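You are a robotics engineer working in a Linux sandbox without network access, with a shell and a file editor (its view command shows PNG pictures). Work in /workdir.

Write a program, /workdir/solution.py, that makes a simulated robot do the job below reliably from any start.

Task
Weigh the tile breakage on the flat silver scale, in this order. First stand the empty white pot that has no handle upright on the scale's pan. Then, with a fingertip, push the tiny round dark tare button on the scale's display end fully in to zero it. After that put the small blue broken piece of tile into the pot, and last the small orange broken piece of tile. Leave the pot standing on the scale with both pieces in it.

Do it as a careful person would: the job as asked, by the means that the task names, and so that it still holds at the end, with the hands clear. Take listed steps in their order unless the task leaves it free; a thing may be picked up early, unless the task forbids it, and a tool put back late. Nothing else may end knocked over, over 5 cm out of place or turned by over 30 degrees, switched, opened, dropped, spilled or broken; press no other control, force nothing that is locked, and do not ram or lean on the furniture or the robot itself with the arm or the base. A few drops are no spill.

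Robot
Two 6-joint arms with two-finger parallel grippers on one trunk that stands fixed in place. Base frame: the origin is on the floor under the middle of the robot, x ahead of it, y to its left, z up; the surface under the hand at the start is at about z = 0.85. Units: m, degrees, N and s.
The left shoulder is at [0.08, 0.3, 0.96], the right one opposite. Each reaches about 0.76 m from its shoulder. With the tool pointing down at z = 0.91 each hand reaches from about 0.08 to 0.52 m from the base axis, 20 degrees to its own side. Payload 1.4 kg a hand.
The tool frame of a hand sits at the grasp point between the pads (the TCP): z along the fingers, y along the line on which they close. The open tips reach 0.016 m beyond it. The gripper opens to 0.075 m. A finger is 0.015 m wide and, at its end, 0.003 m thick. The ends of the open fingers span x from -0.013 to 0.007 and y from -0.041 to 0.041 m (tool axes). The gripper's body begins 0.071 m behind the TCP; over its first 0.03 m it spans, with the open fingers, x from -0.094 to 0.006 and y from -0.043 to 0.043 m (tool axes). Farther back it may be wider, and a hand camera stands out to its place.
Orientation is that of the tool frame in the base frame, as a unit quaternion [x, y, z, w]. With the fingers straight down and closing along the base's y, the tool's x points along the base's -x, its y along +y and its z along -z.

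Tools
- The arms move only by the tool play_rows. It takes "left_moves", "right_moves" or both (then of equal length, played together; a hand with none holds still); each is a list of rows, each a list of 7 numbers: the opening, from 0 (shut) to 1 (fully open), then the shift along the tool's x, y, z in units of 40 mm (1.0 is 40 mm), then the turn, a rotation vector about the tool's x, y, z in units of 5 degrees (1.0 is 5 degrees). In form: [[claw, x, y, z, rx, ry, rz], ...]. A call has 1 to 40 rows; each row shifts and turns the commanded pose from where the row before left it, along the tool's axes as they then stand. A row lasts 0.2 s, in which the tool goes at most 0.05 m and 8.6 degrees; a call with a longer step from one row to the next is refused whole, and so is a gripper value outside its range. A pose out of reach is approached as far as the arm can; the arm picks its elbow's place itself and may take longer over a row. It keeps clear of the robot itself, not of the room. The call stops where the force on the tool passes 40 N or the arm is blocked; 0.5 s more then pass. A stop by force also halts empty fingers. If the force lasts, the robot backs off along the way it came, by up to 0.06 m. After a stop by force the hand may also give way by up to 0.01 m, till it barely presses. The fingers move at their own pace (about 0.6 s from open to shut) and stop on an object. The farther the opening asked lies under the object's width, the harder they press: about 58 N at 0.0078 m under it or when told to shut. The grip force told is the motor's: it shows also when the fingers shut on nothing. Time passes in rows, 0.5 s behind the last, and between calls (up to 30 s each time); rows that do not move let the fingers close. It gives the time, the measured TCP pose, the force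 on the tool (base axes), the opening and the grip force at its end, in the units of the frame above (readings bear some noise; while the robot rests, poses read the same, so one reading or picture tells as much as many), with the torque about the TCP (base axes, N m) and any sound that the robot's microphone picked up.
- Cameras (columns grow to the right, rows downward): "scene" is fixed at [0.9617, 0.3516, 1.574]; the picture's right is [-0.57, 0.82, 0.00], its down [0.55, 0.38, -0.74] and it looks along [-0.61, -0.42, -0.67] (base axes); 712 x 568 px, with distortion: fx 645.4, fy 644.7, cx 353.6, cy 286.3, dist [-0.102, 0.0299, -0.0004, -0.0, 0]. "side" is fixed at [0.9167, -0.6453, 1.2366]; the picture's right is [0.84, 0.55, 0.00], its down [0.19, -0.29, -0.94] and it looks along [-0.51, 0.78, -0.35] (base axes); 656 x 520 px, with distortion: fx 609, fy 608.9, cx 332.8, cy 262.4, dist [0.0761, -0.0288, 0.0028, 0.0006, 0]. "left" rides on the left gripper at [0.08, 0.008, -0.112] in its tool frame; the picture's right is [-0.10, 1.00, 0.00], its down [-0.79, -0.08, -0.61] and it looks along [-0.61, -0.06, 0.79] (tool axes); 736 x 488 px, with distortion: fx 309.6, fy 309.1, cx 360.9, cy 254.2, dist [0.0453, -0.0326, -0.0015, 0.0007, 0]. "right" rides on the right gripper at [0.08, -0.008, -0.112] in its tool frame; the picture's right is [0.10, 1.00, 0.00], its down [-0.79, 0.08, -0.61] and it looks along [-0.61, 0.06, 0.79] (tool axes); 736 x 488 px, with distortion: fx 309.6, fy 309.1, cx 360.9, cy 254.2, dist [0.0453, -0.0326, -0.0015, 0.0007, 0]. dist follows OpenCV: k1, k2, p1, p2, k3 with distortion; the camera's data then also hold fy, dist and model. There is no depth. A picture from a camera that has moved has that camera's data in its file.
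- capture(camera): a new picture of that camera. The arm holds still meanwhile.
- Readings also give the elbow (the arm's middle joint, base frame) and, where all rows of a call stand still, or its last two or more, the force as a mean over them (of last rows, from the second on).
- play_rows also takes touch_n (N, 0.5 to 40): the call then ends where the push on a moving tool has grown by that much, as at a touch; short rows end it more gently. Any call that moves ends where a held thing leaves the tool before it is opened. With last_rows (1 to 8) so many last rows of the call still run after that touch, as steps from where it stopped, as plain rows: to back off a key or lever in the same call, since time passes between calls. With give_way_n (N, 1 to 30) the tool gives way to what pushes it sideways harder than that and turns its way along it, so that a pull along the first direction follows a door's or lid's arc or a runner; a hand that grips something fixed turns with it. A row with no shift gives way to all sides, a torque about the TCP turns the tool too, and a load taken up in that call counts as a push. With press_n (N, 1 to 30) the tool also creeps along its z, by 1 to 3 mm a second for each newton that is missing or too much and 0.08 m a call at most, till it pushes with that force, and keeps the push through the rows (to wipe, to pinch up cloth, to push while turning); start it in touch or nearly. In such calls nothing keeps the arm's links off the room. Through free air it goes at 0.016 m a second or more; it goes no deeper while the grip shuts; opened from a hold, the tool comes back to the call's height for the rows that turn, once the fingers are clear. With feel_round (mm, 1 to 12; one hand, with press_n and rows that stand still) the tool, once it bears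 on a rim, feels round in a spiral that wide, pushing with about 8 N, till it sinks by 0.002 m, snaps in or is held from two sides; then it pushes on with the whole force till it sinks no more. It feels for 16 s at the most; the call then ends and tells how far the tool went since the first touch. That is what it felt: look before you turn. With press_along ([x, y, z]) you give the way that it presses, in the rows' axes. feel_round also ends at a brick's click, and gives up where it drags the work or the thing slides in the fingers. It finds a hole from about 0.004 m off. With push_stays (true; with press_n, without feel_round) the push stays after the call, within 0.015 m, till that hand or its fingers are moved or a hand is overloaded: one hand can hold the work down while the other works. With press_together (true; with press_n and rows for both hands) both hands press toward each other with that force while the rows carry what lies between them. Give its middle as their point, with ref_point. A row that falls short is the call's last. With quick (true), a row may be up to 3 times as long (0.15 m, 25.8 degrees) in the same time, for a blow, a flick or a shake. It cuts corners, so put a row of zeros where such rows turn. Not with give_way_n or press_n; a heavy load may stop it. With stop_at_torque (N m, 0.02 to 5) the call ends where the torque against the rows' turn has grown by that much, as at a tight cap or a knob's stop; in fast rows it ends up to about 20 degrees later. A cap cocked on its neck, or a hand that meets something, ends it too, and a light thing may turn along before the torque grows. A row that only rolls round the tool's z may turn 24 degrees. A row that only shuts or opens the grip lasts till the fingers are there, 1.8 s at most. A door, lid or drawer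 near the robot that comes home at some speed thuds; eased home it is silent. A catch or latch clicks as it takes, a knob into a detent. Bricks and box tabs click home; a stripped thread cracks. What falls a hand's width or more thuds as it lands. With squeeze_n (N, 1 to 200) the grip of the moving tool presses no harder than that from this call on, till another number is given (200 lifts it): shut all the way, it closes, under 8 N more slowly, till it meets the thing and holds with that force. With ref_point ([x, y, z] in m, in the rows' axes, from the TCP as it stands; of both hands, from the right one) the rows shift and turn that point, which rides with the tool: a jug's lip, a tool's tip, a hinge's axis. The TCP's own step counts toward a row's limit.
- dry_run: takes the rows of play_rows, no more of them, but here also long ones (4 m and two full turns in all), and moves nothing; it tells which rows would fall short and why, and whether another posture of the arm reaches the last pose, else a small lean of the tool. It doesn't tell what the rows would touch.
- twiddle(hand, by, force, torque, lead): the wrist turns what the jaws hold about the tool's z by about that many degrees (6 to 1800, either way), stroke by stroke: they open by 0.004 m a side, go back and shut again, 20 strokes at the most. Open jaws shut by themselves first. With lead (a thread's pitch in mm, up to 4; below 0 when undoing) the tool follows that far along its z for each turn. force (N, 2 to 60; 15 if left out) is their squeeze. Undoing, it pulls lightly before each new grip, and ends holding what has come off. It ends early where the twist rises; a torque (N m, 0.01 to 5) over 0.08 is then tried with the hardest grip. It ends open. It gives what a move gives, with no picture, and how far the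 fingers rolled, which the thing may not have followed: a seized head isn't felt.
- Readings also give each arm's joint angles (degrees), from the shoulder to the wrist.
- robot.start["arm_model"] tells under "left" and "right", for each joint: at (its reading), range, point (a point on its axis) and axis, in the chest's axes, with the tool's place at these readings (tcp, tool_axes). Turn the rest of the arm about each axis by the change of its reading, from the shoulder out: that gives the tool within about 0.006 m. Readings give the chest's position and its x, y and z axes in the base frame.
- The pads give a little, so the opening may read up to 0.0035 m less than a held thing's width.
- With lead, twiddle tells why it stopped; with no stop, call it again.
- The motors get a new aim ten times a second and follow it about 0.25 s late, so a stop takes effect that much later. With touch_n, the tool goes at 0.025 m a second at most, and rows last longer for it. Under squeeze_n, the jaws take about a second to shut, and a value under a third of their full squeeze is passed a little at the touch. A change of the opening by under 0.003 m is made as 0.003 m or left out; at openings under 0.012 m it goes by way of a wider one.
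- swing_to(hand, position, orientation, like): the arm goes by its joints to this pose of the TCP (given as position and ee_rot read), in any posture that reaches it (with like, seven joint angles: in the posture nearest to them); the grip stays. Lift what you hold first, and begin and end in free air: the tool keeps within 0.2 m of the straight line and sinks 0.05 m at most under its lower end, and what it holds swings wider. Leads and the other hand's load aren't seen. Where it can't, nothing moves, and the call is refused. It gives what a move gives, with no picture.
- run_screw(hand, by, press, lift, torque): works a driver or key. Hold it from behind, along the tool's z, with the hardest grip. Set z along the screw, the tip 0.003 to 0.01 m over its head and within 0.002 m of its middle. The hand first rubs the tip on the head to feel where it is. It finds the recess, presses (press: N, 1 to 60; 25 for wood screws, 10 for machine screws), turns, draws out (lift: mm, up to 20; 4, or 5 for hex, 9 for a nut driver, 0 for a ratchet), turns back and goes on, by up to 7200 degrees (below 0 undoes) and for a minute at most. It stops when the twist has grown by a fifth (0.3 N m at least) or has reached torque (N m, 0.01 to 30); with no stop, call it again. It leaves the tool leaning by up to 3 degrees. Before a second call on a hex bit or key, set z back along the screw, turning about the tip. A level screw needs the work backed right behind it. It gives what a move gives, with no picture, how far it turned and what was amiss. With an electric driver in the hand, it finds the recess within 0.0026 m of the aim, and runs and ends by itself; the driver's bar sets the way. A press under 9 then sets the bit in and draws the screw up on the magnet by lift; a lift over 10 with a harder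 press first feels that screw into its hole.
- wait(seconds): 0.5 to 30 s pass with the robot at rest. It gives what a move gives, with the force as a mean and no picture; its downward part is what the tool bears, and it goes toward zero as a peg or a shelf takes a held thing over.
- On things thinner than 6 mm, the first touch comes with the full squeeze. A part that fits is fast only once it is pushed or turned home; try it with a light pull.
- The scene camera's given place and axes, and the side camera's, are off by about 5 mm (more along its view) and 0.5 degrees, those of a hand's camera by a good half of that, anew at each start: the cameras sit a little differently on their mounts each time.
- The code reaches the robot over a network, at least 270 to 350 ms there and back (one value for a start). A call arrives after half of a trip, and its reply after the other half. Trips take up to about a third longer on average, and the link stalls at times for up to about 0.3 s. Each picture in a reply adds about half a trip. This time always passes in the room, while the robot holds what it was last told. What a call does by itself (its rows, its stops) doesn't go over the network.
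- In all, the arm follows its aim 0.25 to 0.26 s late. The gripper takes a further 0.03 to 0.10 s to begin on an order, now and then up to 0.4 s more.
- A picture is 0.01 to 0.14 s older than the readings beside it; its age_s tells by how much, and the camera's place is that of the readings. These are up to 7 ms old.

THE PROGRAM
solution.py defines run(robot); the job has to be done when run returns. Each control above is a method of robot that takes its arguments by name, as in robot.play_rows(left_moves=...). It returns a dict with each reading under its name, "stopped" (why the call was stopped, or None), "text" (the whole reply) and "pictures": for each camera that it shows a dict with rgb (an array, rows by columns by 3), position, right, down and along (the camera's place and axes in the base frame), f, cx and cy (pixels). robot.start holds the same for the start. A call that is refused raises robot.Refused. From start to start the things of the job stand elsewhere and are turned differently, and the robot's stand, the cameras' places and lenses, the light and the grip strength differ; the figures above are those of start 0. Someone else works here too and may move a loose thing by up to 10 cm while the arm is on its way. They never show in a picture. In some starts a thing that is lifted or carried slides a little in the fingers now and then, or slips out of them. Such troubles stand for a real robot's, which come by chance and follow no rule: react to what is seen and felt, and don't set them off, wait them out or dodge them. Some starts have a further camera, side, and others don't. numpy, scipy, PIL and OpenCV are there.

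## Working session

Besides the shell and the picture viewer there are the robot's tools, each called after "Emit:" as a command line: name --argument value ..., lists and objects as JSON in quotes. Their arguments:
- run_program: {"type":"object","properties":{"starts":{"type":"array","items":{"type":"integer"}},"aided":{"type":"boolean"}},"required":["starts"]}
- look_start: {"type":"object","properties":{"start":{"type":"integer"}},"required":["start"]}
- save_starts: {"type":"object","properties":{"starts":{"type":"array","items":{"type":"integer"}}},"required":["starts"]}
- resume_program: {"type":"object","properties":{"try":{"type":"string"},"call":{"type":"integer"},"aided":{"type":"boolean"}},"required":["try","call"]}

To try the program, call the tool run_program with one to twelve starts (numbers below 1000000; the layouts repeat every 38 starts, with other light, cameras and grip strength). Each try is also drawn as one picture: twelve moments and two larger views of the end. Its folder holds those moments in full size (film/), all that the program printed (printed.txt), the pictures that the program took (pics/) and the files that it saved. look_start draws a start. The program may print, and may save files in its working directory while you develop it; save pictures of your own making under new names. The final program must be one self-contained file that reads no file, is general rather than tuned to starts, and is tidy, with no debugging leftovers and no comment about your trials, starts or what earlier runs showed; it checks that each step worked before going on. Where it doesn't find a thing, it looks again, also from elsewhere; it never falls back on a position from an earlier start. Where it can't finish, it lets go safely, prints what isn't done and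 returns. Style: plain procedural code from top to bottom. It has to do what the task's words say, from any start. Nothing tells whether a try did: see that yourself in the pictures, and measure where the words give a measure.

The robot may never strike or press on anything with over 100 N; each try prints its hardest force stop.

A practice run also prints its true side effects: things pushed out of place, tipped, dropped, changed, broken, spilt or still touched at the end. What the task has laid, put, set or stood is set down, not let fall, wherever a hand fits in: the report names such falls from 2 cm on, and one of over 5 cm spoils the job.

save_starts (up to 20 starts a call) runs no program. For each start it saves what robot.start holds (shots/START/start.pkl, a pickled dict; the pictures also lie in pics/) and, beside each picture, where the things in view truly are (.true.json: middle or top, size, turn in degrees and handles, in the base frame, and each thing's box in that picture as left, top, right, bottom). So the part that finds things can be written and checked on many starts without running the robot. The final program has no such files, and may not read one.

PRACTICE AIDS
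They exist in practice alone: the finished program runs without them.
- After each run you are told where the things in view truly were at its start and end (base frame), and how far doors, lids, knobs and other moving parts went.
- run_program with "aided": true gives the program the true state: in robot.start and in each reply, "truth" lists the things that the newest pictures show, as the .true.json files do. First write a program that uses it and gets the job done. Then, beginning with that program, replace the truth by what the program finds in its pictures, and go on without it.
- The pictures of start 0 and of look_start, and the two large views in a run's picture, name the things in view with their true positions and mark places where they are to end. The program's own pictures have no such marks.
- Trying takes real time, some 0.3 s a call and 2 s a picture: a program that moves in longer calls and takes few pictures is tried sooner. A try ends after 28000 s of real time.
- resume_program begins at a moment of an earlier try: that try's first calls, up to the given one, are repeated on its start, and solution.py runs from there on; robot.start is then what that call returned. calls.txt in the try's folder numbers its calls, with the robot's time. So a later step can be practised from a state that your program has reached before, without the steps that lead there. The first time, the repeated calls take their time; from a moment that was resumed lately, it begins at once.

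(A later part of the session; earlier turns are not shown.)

Emit:
run_program --starts '[532,533,534,535,536,537,538,539,540,541,542,543]'

```text
start 532: the program ran to its end; ended at 225 s after 122 calls; force stops 0; side effects: none; picture: runs/031_start532/film.png
truly, at the start (base frame, m): mixing pot middle [0.544, 0.225, 0.908], turned -106.0 degrees; kitchen scale pan top [0.558, -0.05, 0.868], turned -90.0 degrees; kitchen scale tare button middle [0.454, -0.105, 0.869], slid to -0.0 (shut 0.0, open 0.002); broken tile piece middle [0.48, -0.191, 0.859], turned -13.0 degrees; broken tile piece middle [0.593, -0.26, 0.859], turned 11.0 degrees; kitchen scale middle [0.54, -0.05, 0.859], turned -90.0 degrees; tool drawer middle [0.638, 0.475, 0.698], slid to 0.0 (shut 0.0, open 0.36); sanding block middle [0.75, -0.37, 0.865], turned -5.0 degrees; cloth drawer middle [0.638, -0.07, 0.698], slid to 0.0 (shut 0.0, open 0.36); sample drawer middle [0.638, -0.54, 0.698], slid to 0.0 (shut 0.0, open 0.36); hand mould middle [0.79, 0.32, 0.867], turned -90.0 degrees; sponge middle [0.74, -0.5, 0.866]; flower tile middle [0.77, -0.15, 0.859], turned -92.0 degrees; ring stencil middle [0.78, 0.1, 0.883], turned -86.0 degrees; paint brush middle [0.57, -0.7, 0.858], turned -85.0 degrees; unpressed blue-faced cake middle [0.77, 0.55, 0.863], turned -87.0 degrees
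truly, at the end (base frame, m): mixing pot middle [0.566, -0.044, 0.926], turned -131.0 degrees; kitchen scale pan top [0.558, -0.05, 0.868], turned -90.0 degrees; kitchen scale tare button middle [0.454, -0.105, 0.869], slid to -0.0 (shut 0.0, open 0.002); broken tile piece middle [0.566, -0.038, 0.899], turned 60.0 degrees; paint brush middle [0.57, -0.7, 0.858], turned -85.0 degrees
truly, parts that move: kitchen scale tare button slides from 0 (shut) to 2 (open) mm: -0 at the start, -0 to 2 on the way, -0 at the end; tool drawer slides from 0 (shut) to 360 (open) mm: 0 at the start, 0 to 0 on the way, 0 at the end; cloth drawer slides from 0 (shut) to 360 (open) mm: 0 at the start, 0 to 0 on the way, 0 at the end; sample drawer slides from 0 (shut) to 360 (open) mm: 0 at the start, 0 to 0 on the way, 0 at the end

start 533: the program ran to its end; ended at 238 s after 130 calls; force stops 0; side effects: none; picture: runs/031_start533/film.png
truly, at the start (base frame, m): mixing pot middle [0.436, 0.169, 0.908], turned 175.0 degrees; kitchen scale pan top [0.508, 0.0, 0.868], turned -90.0 degrees; kitchen scale tare button middle [0.404, -0.055, 0.869], slid to -0.0 (shut 0.0, open 0.002); broken tile piece middle [0.457, -0.193, 0.859], turned 25.0 degrees; broken tile piece middle [0.558, -0.257, 0.859], turned 27.0 degrees; sanding block middle [0.7, -0.32, 0.865], turned -5.0 degrees; kitchen scale middle [0.49, 0.0, 0.859], turned -90.0 degrees; sample drawer middle [0.588, -0.49, 0.698], slid to 0.0 (shut 0.0, open 0.36); sponge middle [0.69, -0.45, 0.866]; tool drawer middle [0.588, 0.525, 0.698], slid to 0.0 (shut 0.0, open 0.36); hand mould middle [0.74, 0.37, 0.867], turned -90.0 degrees; ring stencil middle [0.73, 0.15, 0.883], turned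 -86.0 degrees; flower tile middle [0.72, -0.1, 0.859], turned -92.0 degrees; paint brush middle [0.52, -0.65, 0.858], turned -85.0 degrees; cloth drawer middle [0.588, -0.02, 0.698], slid to 0.0 (shut 0.0, open 0.36); unpressed blue-faced cake middle [0.72, 0.6, 0.863], turned -87.0 degrees
truly, at the end (base frame, m): mixing pot middle [0.513, 0.004, 0.926], turned 162.0 degrees; kitchen scale pan top [0.508, 0.0, 0.868], turned -90.0 degrees; kitchen scale tare button middle [0.404, -0.055, 0.869], slid to -0.0 (shut 0.0, open 0.002); broken tile piece middle [0.513, 0.012, 0.881], turned 24.0 degrees; broken tile piece middle [0.516, 0.004, 0.899], turned 20.0 degrees; paint brush middle [0.52, -0.65, 0.858], turned -85.0 degrees
truly, parts that move: kitchen scale tare button slides from 0 (shut) to 2 (open) mm: -0 at the start, -0 to 2 on the way, -0 at the end; sample drawer slides from 0 (shut) to 360 (open) mm: 0 at the start, 0 to 0 on the way, 0 at the end; tool drawer slides from 0 (shut) to 360 (open) mm: 0 at the start, 0 to 0 on the way, 0 at the end; cloth drawer slides from 0 (shut) to 360 (open) mm: 0 at the start, 0 to 0 on the way, 0 at the end

start 534: the program ran to its end; ended at 229 s after 127 calls; force stops 0; side effects: none; picture: runs/031_start534/film.png
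truly, at the start (base frame, m): mixing pot middle [0.503, 0.111, 0.908], turned -128.0 degrees; kitchen scale pan top [0.508, -0.1, 0.868], turned -90.0 degrees; kitchen scale tare button middle [0.404, -0.155, 0.869], slid to -0.0 (shut 0.0, open 0.002); broken tile piece middle [0.428, -0.254, 0.859], turned -174.0 degrees; broken tile piece middle [0.547, -0.306, 0.859], turned -107.0 degrees; kitchen scale middle [0.49, -0.1, 0.859], turned -90.0 degrees; tool drawer middle [0.588, 0.425, 0.698], slid to 0.0 (shut 0.0, open 0.36); cloth drawer middle [0.588, -0.12, 0.698], slid to 0.0 (shut 0.0, open 0.36); sanding block middle [0.7, -0.42, 0.865], turned -5.0 degrees; flower tile middle [0.72, -0.2, 0.859], turned -92.0 degrees; hand mould middle [0.74, 0.27, 0.867], turned -90.0 degrees; unpressed blue-faced cake middle [0.72, 0.5, 0.863], turned -87.0 degrees; sponge middle [0.69, -0.55, 0.866]; sample drawer middle [0.588, -0.59, 0.698], slid to 0.0 (shut 0.0, open 0.36); ring stencil middle [0.73, 0.05, 0.883], turned -86.0 degrees
truly, at the end (base frame, m): mixing pot middle [0.515, -0.099, 0.926], turned -149.0 degrees; kitchen scale pan top [0.508, -0.1, 0.868], turned -90.0 degrees; kitchen scale tare button middle [0.404, -0.155, 0.869], slid to -0.0 (shut 0.0, open 0.002); broken tile piece middle [0.514, -0.104, 0.899], turned -157.0 degrees; paint brush middle [0.52, -0.75, 0.858], turned -85.0 degrees
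truly, parts that move: kitchen scale tare button slides from 0 (shut) to 2 (open) mm: -0 at the start, -0 to 2 on the way, -0 at the end; tool drawer slides from 0 (shut) to 360 (open) mm: 0 at the start, 0 to 0 on the way, 0 at the end; cloth drawer slides from 0 (shut) to 360 (open) mm: 0 at the start, 0 to 0 on the way, 0 at the end; sample drawer slides from 0 (shut) to 360 (open) mm: 0 at the start, 0 to 0 on the way, 0 at the end

start 535: the program ran to its end; ended at 231 s after 125 calls; force stops 0; side effects: none; picture: runs/031_start535/film.png
truly, at the start (base frame, m): mixing pot middle [0.492, 0.274, 0.908], turned -171.0 degrees; kitchen scale pan top [0.558, -0.05, 0.868], turned -90.0 degrees; kitchen scale tare button middle [0.454, -0.105, 0.869], slid to -0.0 (shut 0.0, open 0.002); broken tile piece middle [0.481, -0.265, 0.859], turned 96.0 degrees; broken tile piece middle [0.572, -0.355, 0.859], turned -16.0 degrees; kitchen scale middle [0.54, -0.05, 0.859], turned -90.0 degrees; sanding block middle [0.75, -0.37, 0.865], turned -5.0 degrees; cloth drawer middle [0.638, -0.07, 0.698], slid to 0.0 (shut 0.0, open 0.36); sample drawer middle [0.638, -0.54, 0.698], slid to 0.0 (shut 0.0, open 0.36); sponge middle [0.74, -0.5, 0.866]; flower tile middle [0.77, -0.15, 0.859], turned -92.0 degrees; tool drawer middle [0.638, 0.475, 0.698], slid to 0.0 (shut 0.0, open 0.36); paint brush middle [0.57, -0.7, 0.858], turned -85.0 degrees
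truly, at the end (base frame, m): mixing pot middle [0.562, -0.042, 0.926], turned 175.0 degrees; kitchen scale tare button middle [0.454, -0.105, 0.869], slid to -0.0 (shut 0.0, open 0.002); paint brush middle [0.57, -0.7, 0.858], turned -85.0 degrees
truly, parts that move: kitchen scale tare button slides from 0 (shut) to 2 (open) mm: -0 at the start, -0 to 2 on the way, -0 at the end; cloth drawer slides from 0 (shut) to 360 (open) mm: 0 at the start, 0 to 0 on the way, 0 at the end; sample drawer slides from 0 (shut) to 360 (open) mm: 0 at the start, 0 to 0 on the way, 0 at the end; tool drawer slides from 0 (shut) to 360 (open) mm: 0 at the start, 0 to 0 on the way, 0 at the end

start 536: the program ran to its end; ended at 224 s after 122 calls; force stops 0; side effects: none; picture: runs/031_start536/film.png
truly, at the start (base frame, m): mixing pot middle [0.516, 0.225, 0.908], turned 84.0 degrees; kitchen scale pan top [0.558, 0.0, 0.868], turned -90.0 degrees; kitchen scale tare button middle [0.454, -0.055, 0.869], slid to -0.0 (shut 0.0, open 0.002); broken tile piece middle [0.463, -0.155, 0.859], turned 10.0 degrees; broken tile piece middle [0.631, -0.169, 0.859], turned 74.0 degrees; kitchen scale middle [0.54, 0.0, 0.859], turned -90.0 degrees; sanding block middle [0.75, -0.32, 0.865], turned -5.0 degrees; sample drawer middle [0.638, -0.49, 0.698], slid to 0.0 (shut 0.0, open 0.36); sponge middle [0.74, -0.45, 0.866]; paint brush middle [0.57, -0.65, 0.858], turned -85.0 degrees; cloth drawer middle [0.638, -0.02, 0.698], slid to 0.0 (shut 0.0, open 0.36); flower tile middle [0.77, -0.1, 0.859], turned -92.0 degrees; tool drawer middle [0.638, 0.525, 0.698], slid to 0.0 (shut 0.0, open 0.36)
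truly, at the end (base frame, m): mixing pot middle [0.562, 0.001, 0.926], turned 64.0 degrees; kitchen scale pan top [0.558, 0.0, 0.868], turned -90.0 degrees; kitchen scale tare button middle [0.454, -0.055, 0.869], slid to -0.0 (shut 0.0, open 0.002); broken tile piece middle [0.55, 0.009, 0.899], turned 89.0 degrees; paint brush middle [0.57, -0.65, 0.858], turned -85.0 degrees
truly, parts that move: kitchen scale tare button slides from 0 (shut) to 2 (open) mm: -0 at the start, -0 to 2 on the way, -0 at the end; sample drawer slides from 0 (shut) to 360 (open) mm: 0 at the start, 0 to 0 on the way, 0 at the end; cloth drawer slides from 0 (shut) to 360 (open) mm: 0 at the start, 0 to 0 on the way, 0 at the end; tool drawer slides from 0 (shut) to 360 (open) mm: 0 at the start, 0 to 0 on the way, 0 at the end

start 537: the program ran to its end; ended at 298 s after 168 calls; force stops 0; side effects: none; picture: runs/031_start537/film.png
truly, at the start (base frame, m): mixing pot middle [0.528, 0.134, 0.908], turned 145.0 degrees; kitchen scale pan top [0.508, -0.1, 0.868], turned -90.0 degrees; kitchen scale tare button middle [0.404, -0.155, 0.869], slid to -0.0 (shut 0.0, open 0.002); broken tile piece middle [0.368, -0.271, 0.859], turned 89.0 degrees; broken tile piece middle [0.501, -0.338, 0.859], turned -39.0 degrees; kitchen scale middle [0.49, -0.1, 0.859], turned -90.0 degrees; tool drawer middle [0.588, 0.425, 0.698], slid to 0.0 (shut 0.0, open 0.36); cloth drawer middle [0.588, -0.12, 0.698], slid to 0.0 (shut 0.0, open 0.36); sanding block middle [0.7, -0.42, 0.865], turned -5.0 degrees; flower tile middle [0.72, -0.2, 0.859], turned -92.0 degrees; hand mould middle [0.74, 0.27, 0.867], turned -90.0 degrees; unpressed blue-faced cake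 middle [0.72, 0.5, 0.863], turned -87.0 degrees; sponge middle [0.69, -0.55, 0.866]; sample drawer middle [0.588, -0.59, 0.698], slid to 0.0 (shut 0.0, open 0.36); ring stencil middle [0.73, 0.05, 0.883], turned -86.0 degrees
truly, at the end (base frame, m): mixing pot middle [0.516, -0.1, 0.926], turned 124.0 degrees; kitchen scale pan top [0.508, -0.1, 0.868], turned -90.0 degrees; kitchen scale tare button middle [0.404, -0.155, 0.869], slid to -0.0 (shut 0.0, open 0.002); broken tile piece middle [0.512, -0.097, 0.881], turned 20.0 degrees; broken tile piece middle [0.516, -0.094, 0.899], turned 16.0 degrees; paint brush middle [0.52, -0.75, 0.858], turned -85.0 degrees
truly, parts that move: kitchen scale tare button slides from 0 (shut) to 2 (open) mm: -0 at the start, -0 to 2 on the way, -0 at the end; tool drawer slides from 0 (shut) to 360 (open) mm: 0 at the start, 0 to 0 on the way, 0 at the end; cloth drawer slides from 0 (shut) to 360 (open) mm: 0 at the start, 0 to 0 on the way, 0 at the end; sample drawer slides from 0 (shut) to 360 (open) mm: 0 at the start, 0 to 0 on the way, 0 at the end
Setback: the pot is no longer where it was

start 538: the program ran to its end; ended at 225 s after 123 calls; force stops 0; side effects: none; picture: runs/031_start538/film.png
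truly, at the start (base frame, m): mixing pot middle [0.505, 0.212, 0.908], turned 117.0 degrees; kitchen scale pan top [0.558, -0.05, 0.868], turned -90.0 degrees; kitchen scale tare button middle [0.454, -0.105, 0.869], slid to -0.0 (shut 0.0, open 0.002); broken tile piece middle [0.456, -0.21, 0.859], turned 144.0 degrees; broken tile piece middle [0.587, -0.287, 0.859], turned -74.0 degrees; kitchen scale middle [0.54, -0.05, 0.859], turned -90.0 degrees; sanding block middle [0.75, -0.37, 0.865], turned -5.0 degrees; cloth drawer middle [0.638, -0.07, 0.698], slid to 0.0 (shut 0.0, open 0.36); sample drawer middle [0.638, -0.54, 0.698], slid to 0.0 (shut 0.0, open 0.36); sponge middle [0.74, -0.5, 0.866]; flower tile middle [0.77, -0.15, 0.859], turned -92.0 degrees; tool drawer middle [0.638, 0.475, 0.698], slid to 0.0 (shut 0.0, open 0.36); paint brush middle [0.57, -0.7, 0.858], turned -85.0 degrees
truly, at the end (base frame, m): mixing pot middle [0.569, -0.046, 0.926], turned 91.0 degrees; kitchen scale pan top [0.558, -0.05, 0.868], turned -90.0 degrees; kitchen scale tare button middle [0.454, -0.105, 0.869], slid to -0.0 (shut 0.0, open 0.002); broken tile piece middle [0.573, -0.041, 0.899], turned 19.0 degrees; paint brush middle [0.57, -0.7, 0.858], turned -85.0 degrees
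truly, parts that move: kitchen scale tare button slides from 0 (shut) to 2 (open) mm: -0 at the start, -0 to 2 on the way, -0 at the end; cloth drawer slides from 0 (shut) to 360 (open) mm: 0 at the start, 0 to 0 on the way, 0 at the end; sample drawer slides from 0 (shut) to 360 (open) mm: 0 at the start, 0 to 0 on the way, 0 at the end; tool drawer slides from 0 (shut) to 360 (open) mm: 0 at the start, 0 to 0 on the way, 0 at the end

start 539: the program ran to its end; ended at 234 s after 127 calls; force stops 0; side effects: none; picture: runs/031_start539/film.png
truly, at the start (base frame, m): mixing pot middle [0.521, 0.167, 0.908], turned 4.0 degrees; kitchen scale pan top [0.558, -0.1, 0.868], turned -90.0 degrees; kitchen scale tare button middle [0.454, -0.155, 0.869], slid to -0.0 (shut 0.0, open 0.002); broken tile piece middle [0.512, -0.234, 0.859], turned 100.0 degrees; broken tile piece middle [0.654, -0.336, 0.859], turned 19.0 degrees; kitchen scale middle [0.54, -0.1, 0.859], turned -90.0 degrees; tool drawer middle [0.638, 0.425, 0.698], slid to 0.0 (shut 0.0, open 0.36); cloth drawer middle [0.638, -0.12, 0.698], slid to 0.0 (shut 0.0, open 0.36); sanding block middle [0.75, -0.42, 0.865], turned -5.0 degrees; flower tile middle [0.77, -0.2, 0.859], turned -92.0 degrees; hand mould middle [0.79, 0.27, 0.867], turned -90.0 degrees; sample drawer middle [0.638, -0.59, 0.698], slid to 0.0 (shut 0.0, open 0.36); unpressed blue-faced cake middle [0.77, 0.5, 0.863], turned -87.0 degrees; sponge middle [0.74, -0.55, 0.866]
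truly, at the end (base frame, m): mixing pot middle [0.565, -0.101, 0.926], turned -19.0 degrees; kitchen scale pan top [0.558, -0.1, 0.868], turned -90.0 degrees; kitchen scale tare button middle [0.454, -0.155, 0.869], slid to -0.0 (shut 0.0, open 0.002)
truly, parts that move: kitchen scale tare button slides from 0 (shut) to 2 (open) mm: -0 at the start, -0 to 2 on the way, -0 at the end; tool drawer slides from 0 (shut) to 360 (open) mm: 0 at the start, 0 to 0 on the way, 0 at the end; cloth drawer slides from 0 (shut) to 360 (open) mm: 0 at the start, 0 to 0 on the way, 0 at the end; sample drawer slides from 0 (shut) to 360 (open) mm: 0 at the start, 0 to 0 on the way, 0 at the end

start 540: the program ran to its end; ended at 235 s after 128 calls; force stops 0; side effects: none; picture: runs/031_start540/film.png
truly, at the start (base frame, m): mixing pot middle [0.515, 0.182, 0.908], turned -26.0 degrees; kitchen scale pan top [0.558, -0.1, 0.868], turned -90.0 degrees; kitchen scale tare button middle [0.454, -0.155, 0.869], slid to -0.0 (shut 0.0, open 0.002); broken tile piece middle [0.598, -0.261, 0.859], turned 17.0 degrees; broken tile piece middle [0.628, -0.349, 0.859], turned -137.0 degrees; kitchen scale middle [0.54, -0.1, 0.859], turned -90.0 degrees; tool drawer middle [0.638, 0.425, 0.698], slid to 0.0 (shut 0.0, open 0.36); cloth drawer middle [0.638, -0.12, 0.698], slid to 0.0 (shut 0.0, open 0.36); sanding block middle [0.75, -0.42, 0.865], turned -5.0 degrees; flower tile middle [0.77, -0.2, 0.859], turned -92.0 degrees; hand mould middle [0.79, 0.27, 0.867], turned -90.0 degrees; sample drawer middle [0.638, -0.59, 0.698], slid to 0.0 (shut 0.0, open 0.36); unpressed blue-faced cake middle [0.77, 0.5, 0.863], turned -87.0 degrees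; sponge middle [0.74, -0.55, 0.866]
truly, at the end (base frame, m): mixing pot middle [0.562, -0.098, 0.926], turned -56.0 degrees; kitchen scale pan top [0.558, -0.1, 0.868], turned -90.0 degrees; kitchen scale tare button middle [0.454, -0.155, 0.869], slid to -0.0 (shut 0.0, open 0.002); broken tile piece middle [0.557, -0.094, 0.881], turned 20.0 degrees; broken tile piece middle [0.564, -0.096, 0.899], turned -141.0 degrees
truly, parts that move: kitchen scale tare button slides from 0 (shut) to 2 (open) mm: -0 at the start, -0 to 2 on the way, -0 at the end; tool drawer slides from 0 (shut) to 360 (open) mm: 0 at the start, 0 to 0 on the way, 0 at the end; cloth drawer slides from 0 (shut) to 360 (open) mm: 0 at the start, 0 to 0 on the way, 0 at the end; sample drawer slides from 0 (shut) to 360 (open) mm: 0 at the start, 0 to 0 on the way, 0 at the end

start 541: the program ran to its end; ended at 1382 s after 393 calls; force stops 0; side effects: none; picture: runs/031_start541/film.png
truly, at the start (base frame, m): mixing pot middle [0.468, 0.081, 0.908], turned 78.0 degrees; kitchen scale pan top [0.558, -0.1, 0.868], turned -90.0 degrees; kitchen scale tare button middle [0.454, -0.155, 0.869], slid to -0.0 (shut 0.0, open 0.002); broken tile piece middle [0.506, -0.339, 0.859], turned -76.0 degrees; broken tile piece middle [0.627, -0.364, 0.859], turned 151.0 degrees; kitchen scale middle [0.54, -0.1, 0.859], turned -90.0 degrees; tool drawer middle [0.638, 0.425, 0.698], slid to 0.0 (shut 0.0, open 0.36); cloth drawer middle [0.638, -0.12, 0.698], slid to 0.0 (shut 0.0, open 0.36); sanding block middle [0.75, -0.42, 0.865], turned -5.0 degrees; flower tile middle [0.77, -0.2, 0.859], turned -92.0 degrees; hand mould middle [0.79, 0.27, 0.867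], turned -90.0 degrees; sample drawer middle [0.638, -0.59, 0.698], slid to 0.0 (shut 0.0, open 0.36); unpressed blue-faced cake middle [0.77, 0.5, 0.863], turned -87.0 degrees; sponge middle [0.74, -0.55, 0.866]
truly, at the end (base frame, m): mixing pot middle [0.561, -0.097, 0.926], turned 59.0 degrees; kitchen scale pan top [0.558, -0.1, 0.868], turned -90.0 degrees; kitchen scale tare button middle [0.454, -0.155, 0.869], slid to -0.0 (shut 0.0, open 0.002); broken tile piece middle [0.558, -0.096, 0.881], turned 25.0 degrees; broken tile piece middle [0.557, -0.094, 0.899], turned -148.0 degrees
truly, parts that move: kitchen scale tare button slides from 0 (shut) to 2 (open) mm: -0 at the start, -0 to 2 on the way, -0 at the end; tool drawer slides from 0 (shut) to 360 (open) mm: 0 at the start, 0 to 0 on the way, 0 at the end; cloth drawer slides from 0 (shut) to 360 (open) mm: 0 at the start, 0 to 0 on the way, 0 at the end; sample drawer slides from 0 (shut) to 360 (open) mm: 0 at the start, 0 to 0 on the way, 0 at the end
Setback: the pot is no longer where it was
Setback: the fingers cannot get at the orange piece
Setback: the fingers cannot get at the orange piece
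Setback: the orange piece is no longer where it was
Setback: the orange piece is no longer where it was
Setback: the orange piece is no longer where it was
Setback: the fingers cannot get at the orange piece
Setback: the fingers cannot get at the orange piece
Setback: the fingers cannot get at the orange piece
Setback: the orange piece is no longer where it was
Setback: the fingers cannot get at the orange piece
Not done: put the orange piece into the pot

start 542: the program ran to its end; ended at 226 s after 124 calls; force stops 0; side effects: none; picture: runs/031_start542/film.png
truly, at the start (base frame, m): mixing pot middle [0.512, 0.234, 0.908], turned -153.0 degrees; kitchen scale pan top [0.558, -0.05, 0.868], turned -90.0 degrees; kitchen scale tare button middle [0.454, -0.105, 0.869], slid to -0.0 (shut 0.0, open 0.002); broken tile piece middle [0.44, -0.313, 0.859], turned 32.0 degrees; broken tile piece middle [0.527, -0.364, 0.859], turned 101.0 degrees; kitchen scale middle [0.54, -0.05, 0.859], turned -90.0 degrees; sanding block middle [0.75, -0.37, 0.865], turned -5.0 degrees; cloth drawer middle [0.638, -0.07, 0.698], slid to 0.0 (shut 0.0, open 0.36); sample drawer middle [0.638, -0.54, 0.698], slid to 0.0 (shut 0.0, open 0.36); sponge middle [0.74, -0.5, 0.866]; flower tile middle [0.77, -0.15, 0.859], turned -92.0 degrees; tool drawer middle [0.638, 0.475, 0.698], slid to 0.0 (shut 0.0, open 0.36); paint brush middle [0.57, -0.7, 0.858], turned -85.0 degrees
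truly, at the end (base frame, m): mixing pot middle [0.561, -0.045, 0.926], turned -180.0 degrees; kitchen scale tare button middle [0.454, -0.105, 0.869], slid to -0.0 (shut 0.0, open 0.002); paint brush middle [0.57, -0.7, 0.858], turned -85.0 degrees
truly, parts that move: kitchen scale tare button slides from 0 (shut) to 2 (open) mm: -0 at the start, -0 to 2 on the way, -0 at the end; cloth drawer slides from 0 (shut) to 360 (open) mm: 0 at the start, 0 to 0 on the way, 0 at the end; sample drawer slides from 0 (shut) to 360 (open) mm: 0 at the start, 0 to 0 on the way, 0 at the end; tool drawer slides from 0 (shut) to 360 (open) mm: 0 at the start, 0 to 0 on the way, 0 at the end

start 543: the program ran to its end; ended at 228 s after 123 calls; force stops 0; side effects: none; picture: runs/031_start543/film.png
truly, at the start (base frame, m): mixing pot middle [0.537, 0.141, 0.908], turned 13.0 degrees; kitchen scale pan top [0.508, -0.05, 0.868], turned -90.0 degrees; kitchen scale tare button middle [0.404, -0.105, 0.869], slid to -0.0 (shut 0.0, open 0.002); broken tile piece middle [0.398, -0.191, 0.859], turned 113.0 degrees; broken tile piece middle [0.449, -0.273, 0.859], turned 15.0 degrees; kitchen scale middle [0.49, -0.05, 0.859], turned -90.0 degrees; sanding block middle [0.7, -0.37, 0.865], turned -5.0 degrees; tool drawer middle [0.588, 0.475, 0.698], slid to 0.0 (shut 0.0, open 0.36); hand mould middle [0.74, 0.32, 0.867], turned -90.0 degrees; cloth drawer middle [0.588, -0.07, 0.698], slid to 0.0 (shut 0.0, open 0.36); sponge middle [0.69, -0.5, 0.866]; flower tile middle [0.72, -0.15, 0.859], turned -92.0 degrees; sample drawer middle [0.588, -0.54, 0.698], slid to 0.0 (shut 0.0, open 0.36); ring stencil middle [0.73, 0.1, 0.883],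 turned -86.0 degrees; unpressed blue-faced cake middle [0.72, 0.55, 0.863], turned -87.0 degrees; paint brush middle [0.52, -0.7, 0.858], turned -85.0 degrees
truly, at the end (base frame, m): mixing pot middle [0.51, -0.047, 0.926], turned -4.0 degrees; kitchen scale pan top [0.508, -0.05, 0.868], turned -90.0 degrees; kitchen scale tare button middle [0.404, -0.105, 0.869], slid to -0.0 (shut 0.0, open 0.002); broken tile piece middle [0.511, -0.045, 0.899], turned 38.0 degrees; paint brush middle [0.52, -0.7, 0.858], turned -85.0 degrees
truly, parts that move: kitchen scale tare button slides from 0 (shut) to 2 (open) mm: -0 at the start, -0 to 2 on the way, -0 at the end; tool drawer slides from 0 (shut) to 360 (open) mm: 0 at the start, 0 to 0 on the way, 0 at the end; cloth drawer slides from 0 (shut) to 360 (open) mm: 0 at the start, 0 to 0 on the way, 0 at the end; sample drawer slides from 0 (shut) to 360 (open) mm: 0 at the start, 0 to 0 on the way, 0 at the end
```

```bash
cd /workdir && cat dev/ends.py; python3 dev/ends.py 031; ls runs/031_start541 | head; ls runs/031_start541/pics | wc -l; ls runs/031_start541/pics | tr '\n' ' ' | head -c 6000; echo; sed -n 100,200p runs/031_start541/calls.txt | cut -c1-160
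```

```text
"""ends.py NNN: last hand view (display) and last scene view of each run, cropped round the scale"""
import sys,glob,json,cv2,numpy as np
tiles=[]
for d in sorted(glob.glob(f'/workdir/runs/{sys.argv[1]}_start*'),key=lambda s:int(s.split('start')[1])):
    r=sorted(glob.glob(d+'/pics/*_right.png'))[-1]; s=sorted(glob.glob(d+'/pics/*_scene.png'))[-1]
    a=cv2.rotate(cv2.imread(r)[0:330,200:530],cv2.ROTATE_180); b=cv2.imread(s)[200:530,100:480]
    t=cv2.resize(np.hstack([a,b]),None,fx=0.7,fy=0.7,interpolation=cv2.INTER_AREA)
    cv2.putText(t,d.split('_')[-1],(4,18),0,0.6,(0,255,255),2); tiles.append(t)
while len(tiles)%3: tiles.append(tiles[0]*0)
cv2.imwrite('/workdir/dev/m3.png',np.vstack([np.hstack(tiles[i:i+3]) for i in range(0,len(tiles),3)]))
calls.txt
film
film.png
pics
printed.txt
solution.py
344
000_left.json 000_left.png 000_right.json 000_right.png 000_scene.json 000_scene.png 000_side.json 000_side.png 009_scene.json 009_scene.png 010_side.json 010_side.png 013_right.json 013_right.png 014_right.json 014_right.png 017_left.json 017_left.png 022_left.json 022_left.png 025_left.json 025_left.png 029_left.json 029_left.png 038_right.json 038_right.png 044_right.json 044_right.png 052_right.json 052_right.png 057_right.json 057_right.png 063_right.json 063_right.png 067_left.json 067_left.png 072_left.json 072_left.png 077_left.json 077_left.png 081_left.json 081_left.png 090_right.json 090_right.png 096_right.json 096_right.png 104_right.json 104_right.png 109_right.json 109_right.png 112_right.json 112_right.png 115_right.json 115_right.png 122_right.json 122_right.png 125_right.json 125_right.png 129_right.json 129_right.png 132_right.json 132_right.png 135_right.json 135_right.png 141_right.json 141_right.png 144_right.json 144_right.png 149_right.json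 149_right.png 153_right.json 153_right.png 158_right.json 158_right.png 159_scene.json 159_scene.png 160_side.json 160_side.png 162_right.json 162_right.png 166_right.json 166_right.png 170_right.json 170_right.png 175_right.json 175_right.png 177_right.json 177_right.png 183_right.json 183_right.png 187_right.json 187_right.png 190_right.json 190_right.png 192_right.json 192_right.png 196_right.json 196_right.png 201_right.json 201_right.png 202_scene.json 202_scene.png 203_side.json 203_side.png 205_right.json 205_right.png 207_scene.json 207_scene.png 208_side.json 208_side.png 211_right.json 211_right.png 212_right.json 212_right.png 215_right.json 215_right.png 216_right.json 216_right.png 218_right.json 218_right.png 221_right.json 221_right.png 224_right.json 224_right.png 226_right.json 226_right.png 228_right.json 228_right.png 231_right.json 231_right.png 233_right.json 233_right.png 236_right.json 236_right.png 238_right.json 238_right.png 240_right.json 240_right.png 243_right.json 243_right.png 245_right.json 245_right.png 247_right.json 247_right.png 250_right.json 250_right.png 251_scene.json 251_scene.png 252_side.json 252_side.png 254_right.json 254_right.png 256_scene.json 256_scene.png 257_side.json 257_side.png 259_right.json 259_right.png 260_right.json 260_right.png 263_right.json 263_right.png 266_right.json 266_right.png 267_scene.json 267_scene.png 268_side.json 268_side.png 270_right.json 270_right.png 272_scene.json 272_scene.png 273_side.json 273_side.png 275_right.json 275_right.png 276_right.json 276_right.png 279_right.json 279_right.png 281_right.json 281_right.png 282_right.json 282_right.png 285_right.json 285_right.png 287_right.json 287_right.png 289_right.json 289_right.png 291_right.json 291_right.png 294_right.json 294_right.png 298_right.json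 298_right.png 303_right.json 303_right.png 304_scene.json 304_scene.png 305_side.json 305_side.png 307_right.json 307_right.png 309_scene.json 309_scene.png 310_side.json 310_side.png 312_right.json 312_right.png 314_right.json 314_right.png 317_right.json 317_right.png 321_right.json 321_right.png 325_right.json 325_right.png 326_scene.json 326_scene.png 327_side.json 327_side.png 329_right.json 329_right.png 331_scene.json 331_scene.png 332_side.json 332_side.png 334_right.json 334_right.png 336_right.json 336_right.png 337_right.json 337_right.png 342_right.json 342_right.png 347_right.json 347_right.png 348_scene.json 348_scene.png 349_side.json 349_side.png 351_right.json 351_right.png 353_scene.json 353_scene.png 354_side.json 354_side.png 356_right.json 356_right.png 358_right.json 358_right.png 360_right.json 360_right.png 361_right.json 361_right.png 364_right.json 364_right.png 365_scene.json 365_scene.png 366_side.json 366_side.png 368_right.json 368_right.png 370_scene.json 370_scene.png 371_side.json 371_side.png 373_right.json 373_right.png 375_right.json 375_right.png 376_right.json 376_right.png 377_right.json 377_right.png 379_right.json 379_right.png 380_right.json 380_right.png 383_right.json 383_right.png 384_scene.json 384_scene.png 385_side.json 385_side.png 387_right.json 387_right.png 389_scene.json 389_scene.png 390_side.json 390_side.png 392_right.json 392_right.png 394_right.json 394_right.png 396_right.json 396_right.png 397_scene.json 397_scene.png 398_side.json 398_side.png 400_right.json 400_right.png 402_scene.json 402_scene.png 403_side.json 403_side.png 405_right.json 405_right.png 407_right.json 407_right.png 409_right.json 409_right.png 410_right.json 410_right.png 412_right.json 412_right.png 417_right.json 417_right.png 422_right.json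 422_right.png 423_scene.json 423_scene.png 424_side.json 424_side.png 426_right.json 426_right.png 428_scene.json 428_scene.png 429_side.json 429_side.png 431_right.json 431_right.png 433_right.json 433_right.png 435_right.json 435_right.png 436_right.json 436_right.png 438_right.json 438_right.png 439_right.json 439_right.png 
100 203.3 s capture
101 207.2 s play_rows
102 207.5 s capture
103 211.2 s play_rows
104 214.8 s play_rows
105 217.0 s play_rows
106 217.3 s capture
107 219.2 s play_rows
108 219.5 s capture
109 221.2 s play_rows
110 222.4 s play_rows
111 223.0 s capture
112 224.4 s play_rows
113 226.7 s play_rows
114 228.2 s play_rows
115 230.9 s play_rows
116 231.4 s capture
117 236.1 s play_rows
118 237.3 s play_rows
119 237.8 s capture
120 239.6 s play_rows
121 240.6 s play_rows
122 241.8 s play_rows
123 242.8 s play_rows
124 243.2 s capture
125 245.4 s play_rows
126 246.6 s play_rows
127 247.0 s capture
128 249.4 s play_rows
129 251.0 s play_rows
130 253.1 s play_rows
131 255.3 s play_rows
132 255.8 s capture
133 257.8 s capture
134 258.4 s capture
135 261.6 s play_rows
136 262.0 s capture
137 264.9 s play_rows
138 266.9 s play_rows
139 269.2 s play_rows
140 269.5 s capture
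141 271.4 s play_rows
142 272.6 s play_rows
143 273.0 s capture
144 274.8 s play_rows
145 275.8 s play_rows
146 277.1 s play_rows
147 278.1 s play_rows
148 278.5 s capture
149 280.4 s play_rows
150 280.8 s capture
151 282.8 s play_rows
152 284.0 s play_rows
153 285.0 s play_rows
154 286.1 s play_rows
155 286.4 s capture
156 289.1 s play_rows
157 290.6 s play_rows
158 293.1 s play_rows
159 293.4 s capture
160 296.9 s play_rows
161 298.2 s play_rows
162 298.6 s capture
163 300.4 s play_rows
164 300.8 s capture
165 302.5 s play_rows
166 303.7 s play_rows
167 304.1 s capture
168 306.0 s play_rows
169 307.5 s play_rows
170 310.0 s play_rows
171 312.2 s play_rows
172 312.7 s capture
173 314.7 s capture
174 315.3 s capture
175 316.9 s play_rows
176 317.2 s capture
177 329.7 s play_rows
178 330.0 s capture
179 330.6 s capture
180 356.9 s play_rows
181 357.3 s capture
182 366.3 s capture
183 377.4 s play_rows
184 377.7 s capture
185 385.4 s capture
186 397.2 s play_rows
187 397.6 s capture
188 408.4 s play_rows
189 408.8 s capture
190 419.6 s play_rows
191 419.9 s capture
192 430.3 s play_rows
193 430.7 s capture
194 440.9 s play_rows
195 441.3 s capture
196 450.7 s play_rows
197 451.2 s capture
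198 465.4 s play_rows
199 465.8 s capture
200 476.4 s play_rows
```

View /workdir/runs/031_start541/film.png

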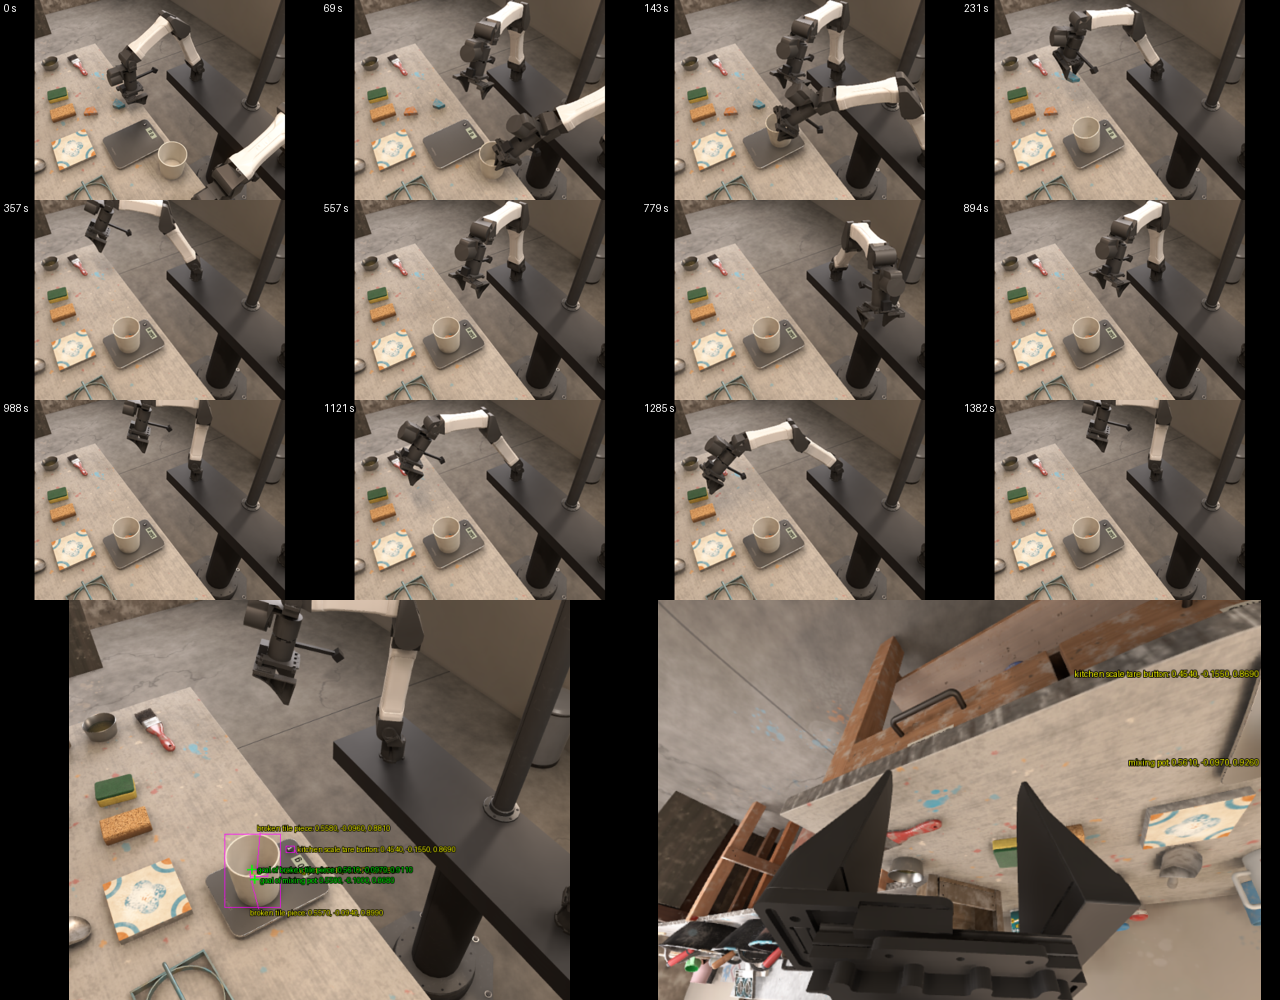

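```bash
cd /workdir && python3 - <<'E'
import cv2,numpy as np
d='runs/031_start541/pics/'
a=cv2.imread(d+'201_right.png'); b=cv2.imread(d+'202_scene.png'); c=cv2.imread(d+'203_side.png')
H=568
p=lambda i: cv2.copyMakeBorder(i,0,H-i.shape[0],0,0,cv2.BORDER_CONSTANT)
cv2.imwrite('dev/m4.png',np.hstack([p(a),p(b),p(c)]))
E
cat runs/031_start541/pics/203_side.json | head -40; ls dev
```

```text
{"position": [1.205, 0.3997, 1.1708], "right": [-0.5227, 0.8525, 0.0], "down": [0.1366, 0.0837, -0.9871], "along": [-0.8415, -0.516, -0.1602], "f": 578.4, "cx": 332.8, "cy": 262.4, "fy": 578.3, "dist": [0.0761, -0.0288, 0.0028, 0.0006, 0], "model": "radial", "age_s": 0.026}brief.py
build.sh
calfing.py
calls.py
calpiece.py
calpot.py
calscale.py
cam.py
clear.py
cmd.py
drift.py
e1.py
e2.py
e3.py
ends.py
explib.py
final_v1.py
final_v2.py
final_v3.py
fit0.py
force_drop.py
force_wide.py
fp.py
gaps.py
grips.py
kin.py
lag.py
land.py
lib.py
m1.png
m2.png
m3.png
m4.png
mont.py
no_side.py
ov.py
potmoves.py
press.py
prog.py
rel.py
slides.py
src_018
straddle.py
sub.py
summ.py
t0.txt
t1.py
t1.txt
t2.py
t2.txt
t3.py
t3.txt
tf1.py
tf2.py
tf3.py
tilts.py
tint.pkl
tint.py
tint2.py
tips.pkl
tips.py
tone.py
tp1.py
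tplan.py
tplan2.py
tpw.py
tpw2.py
tr.py
tshape.py
vis.py
wrap.py
```

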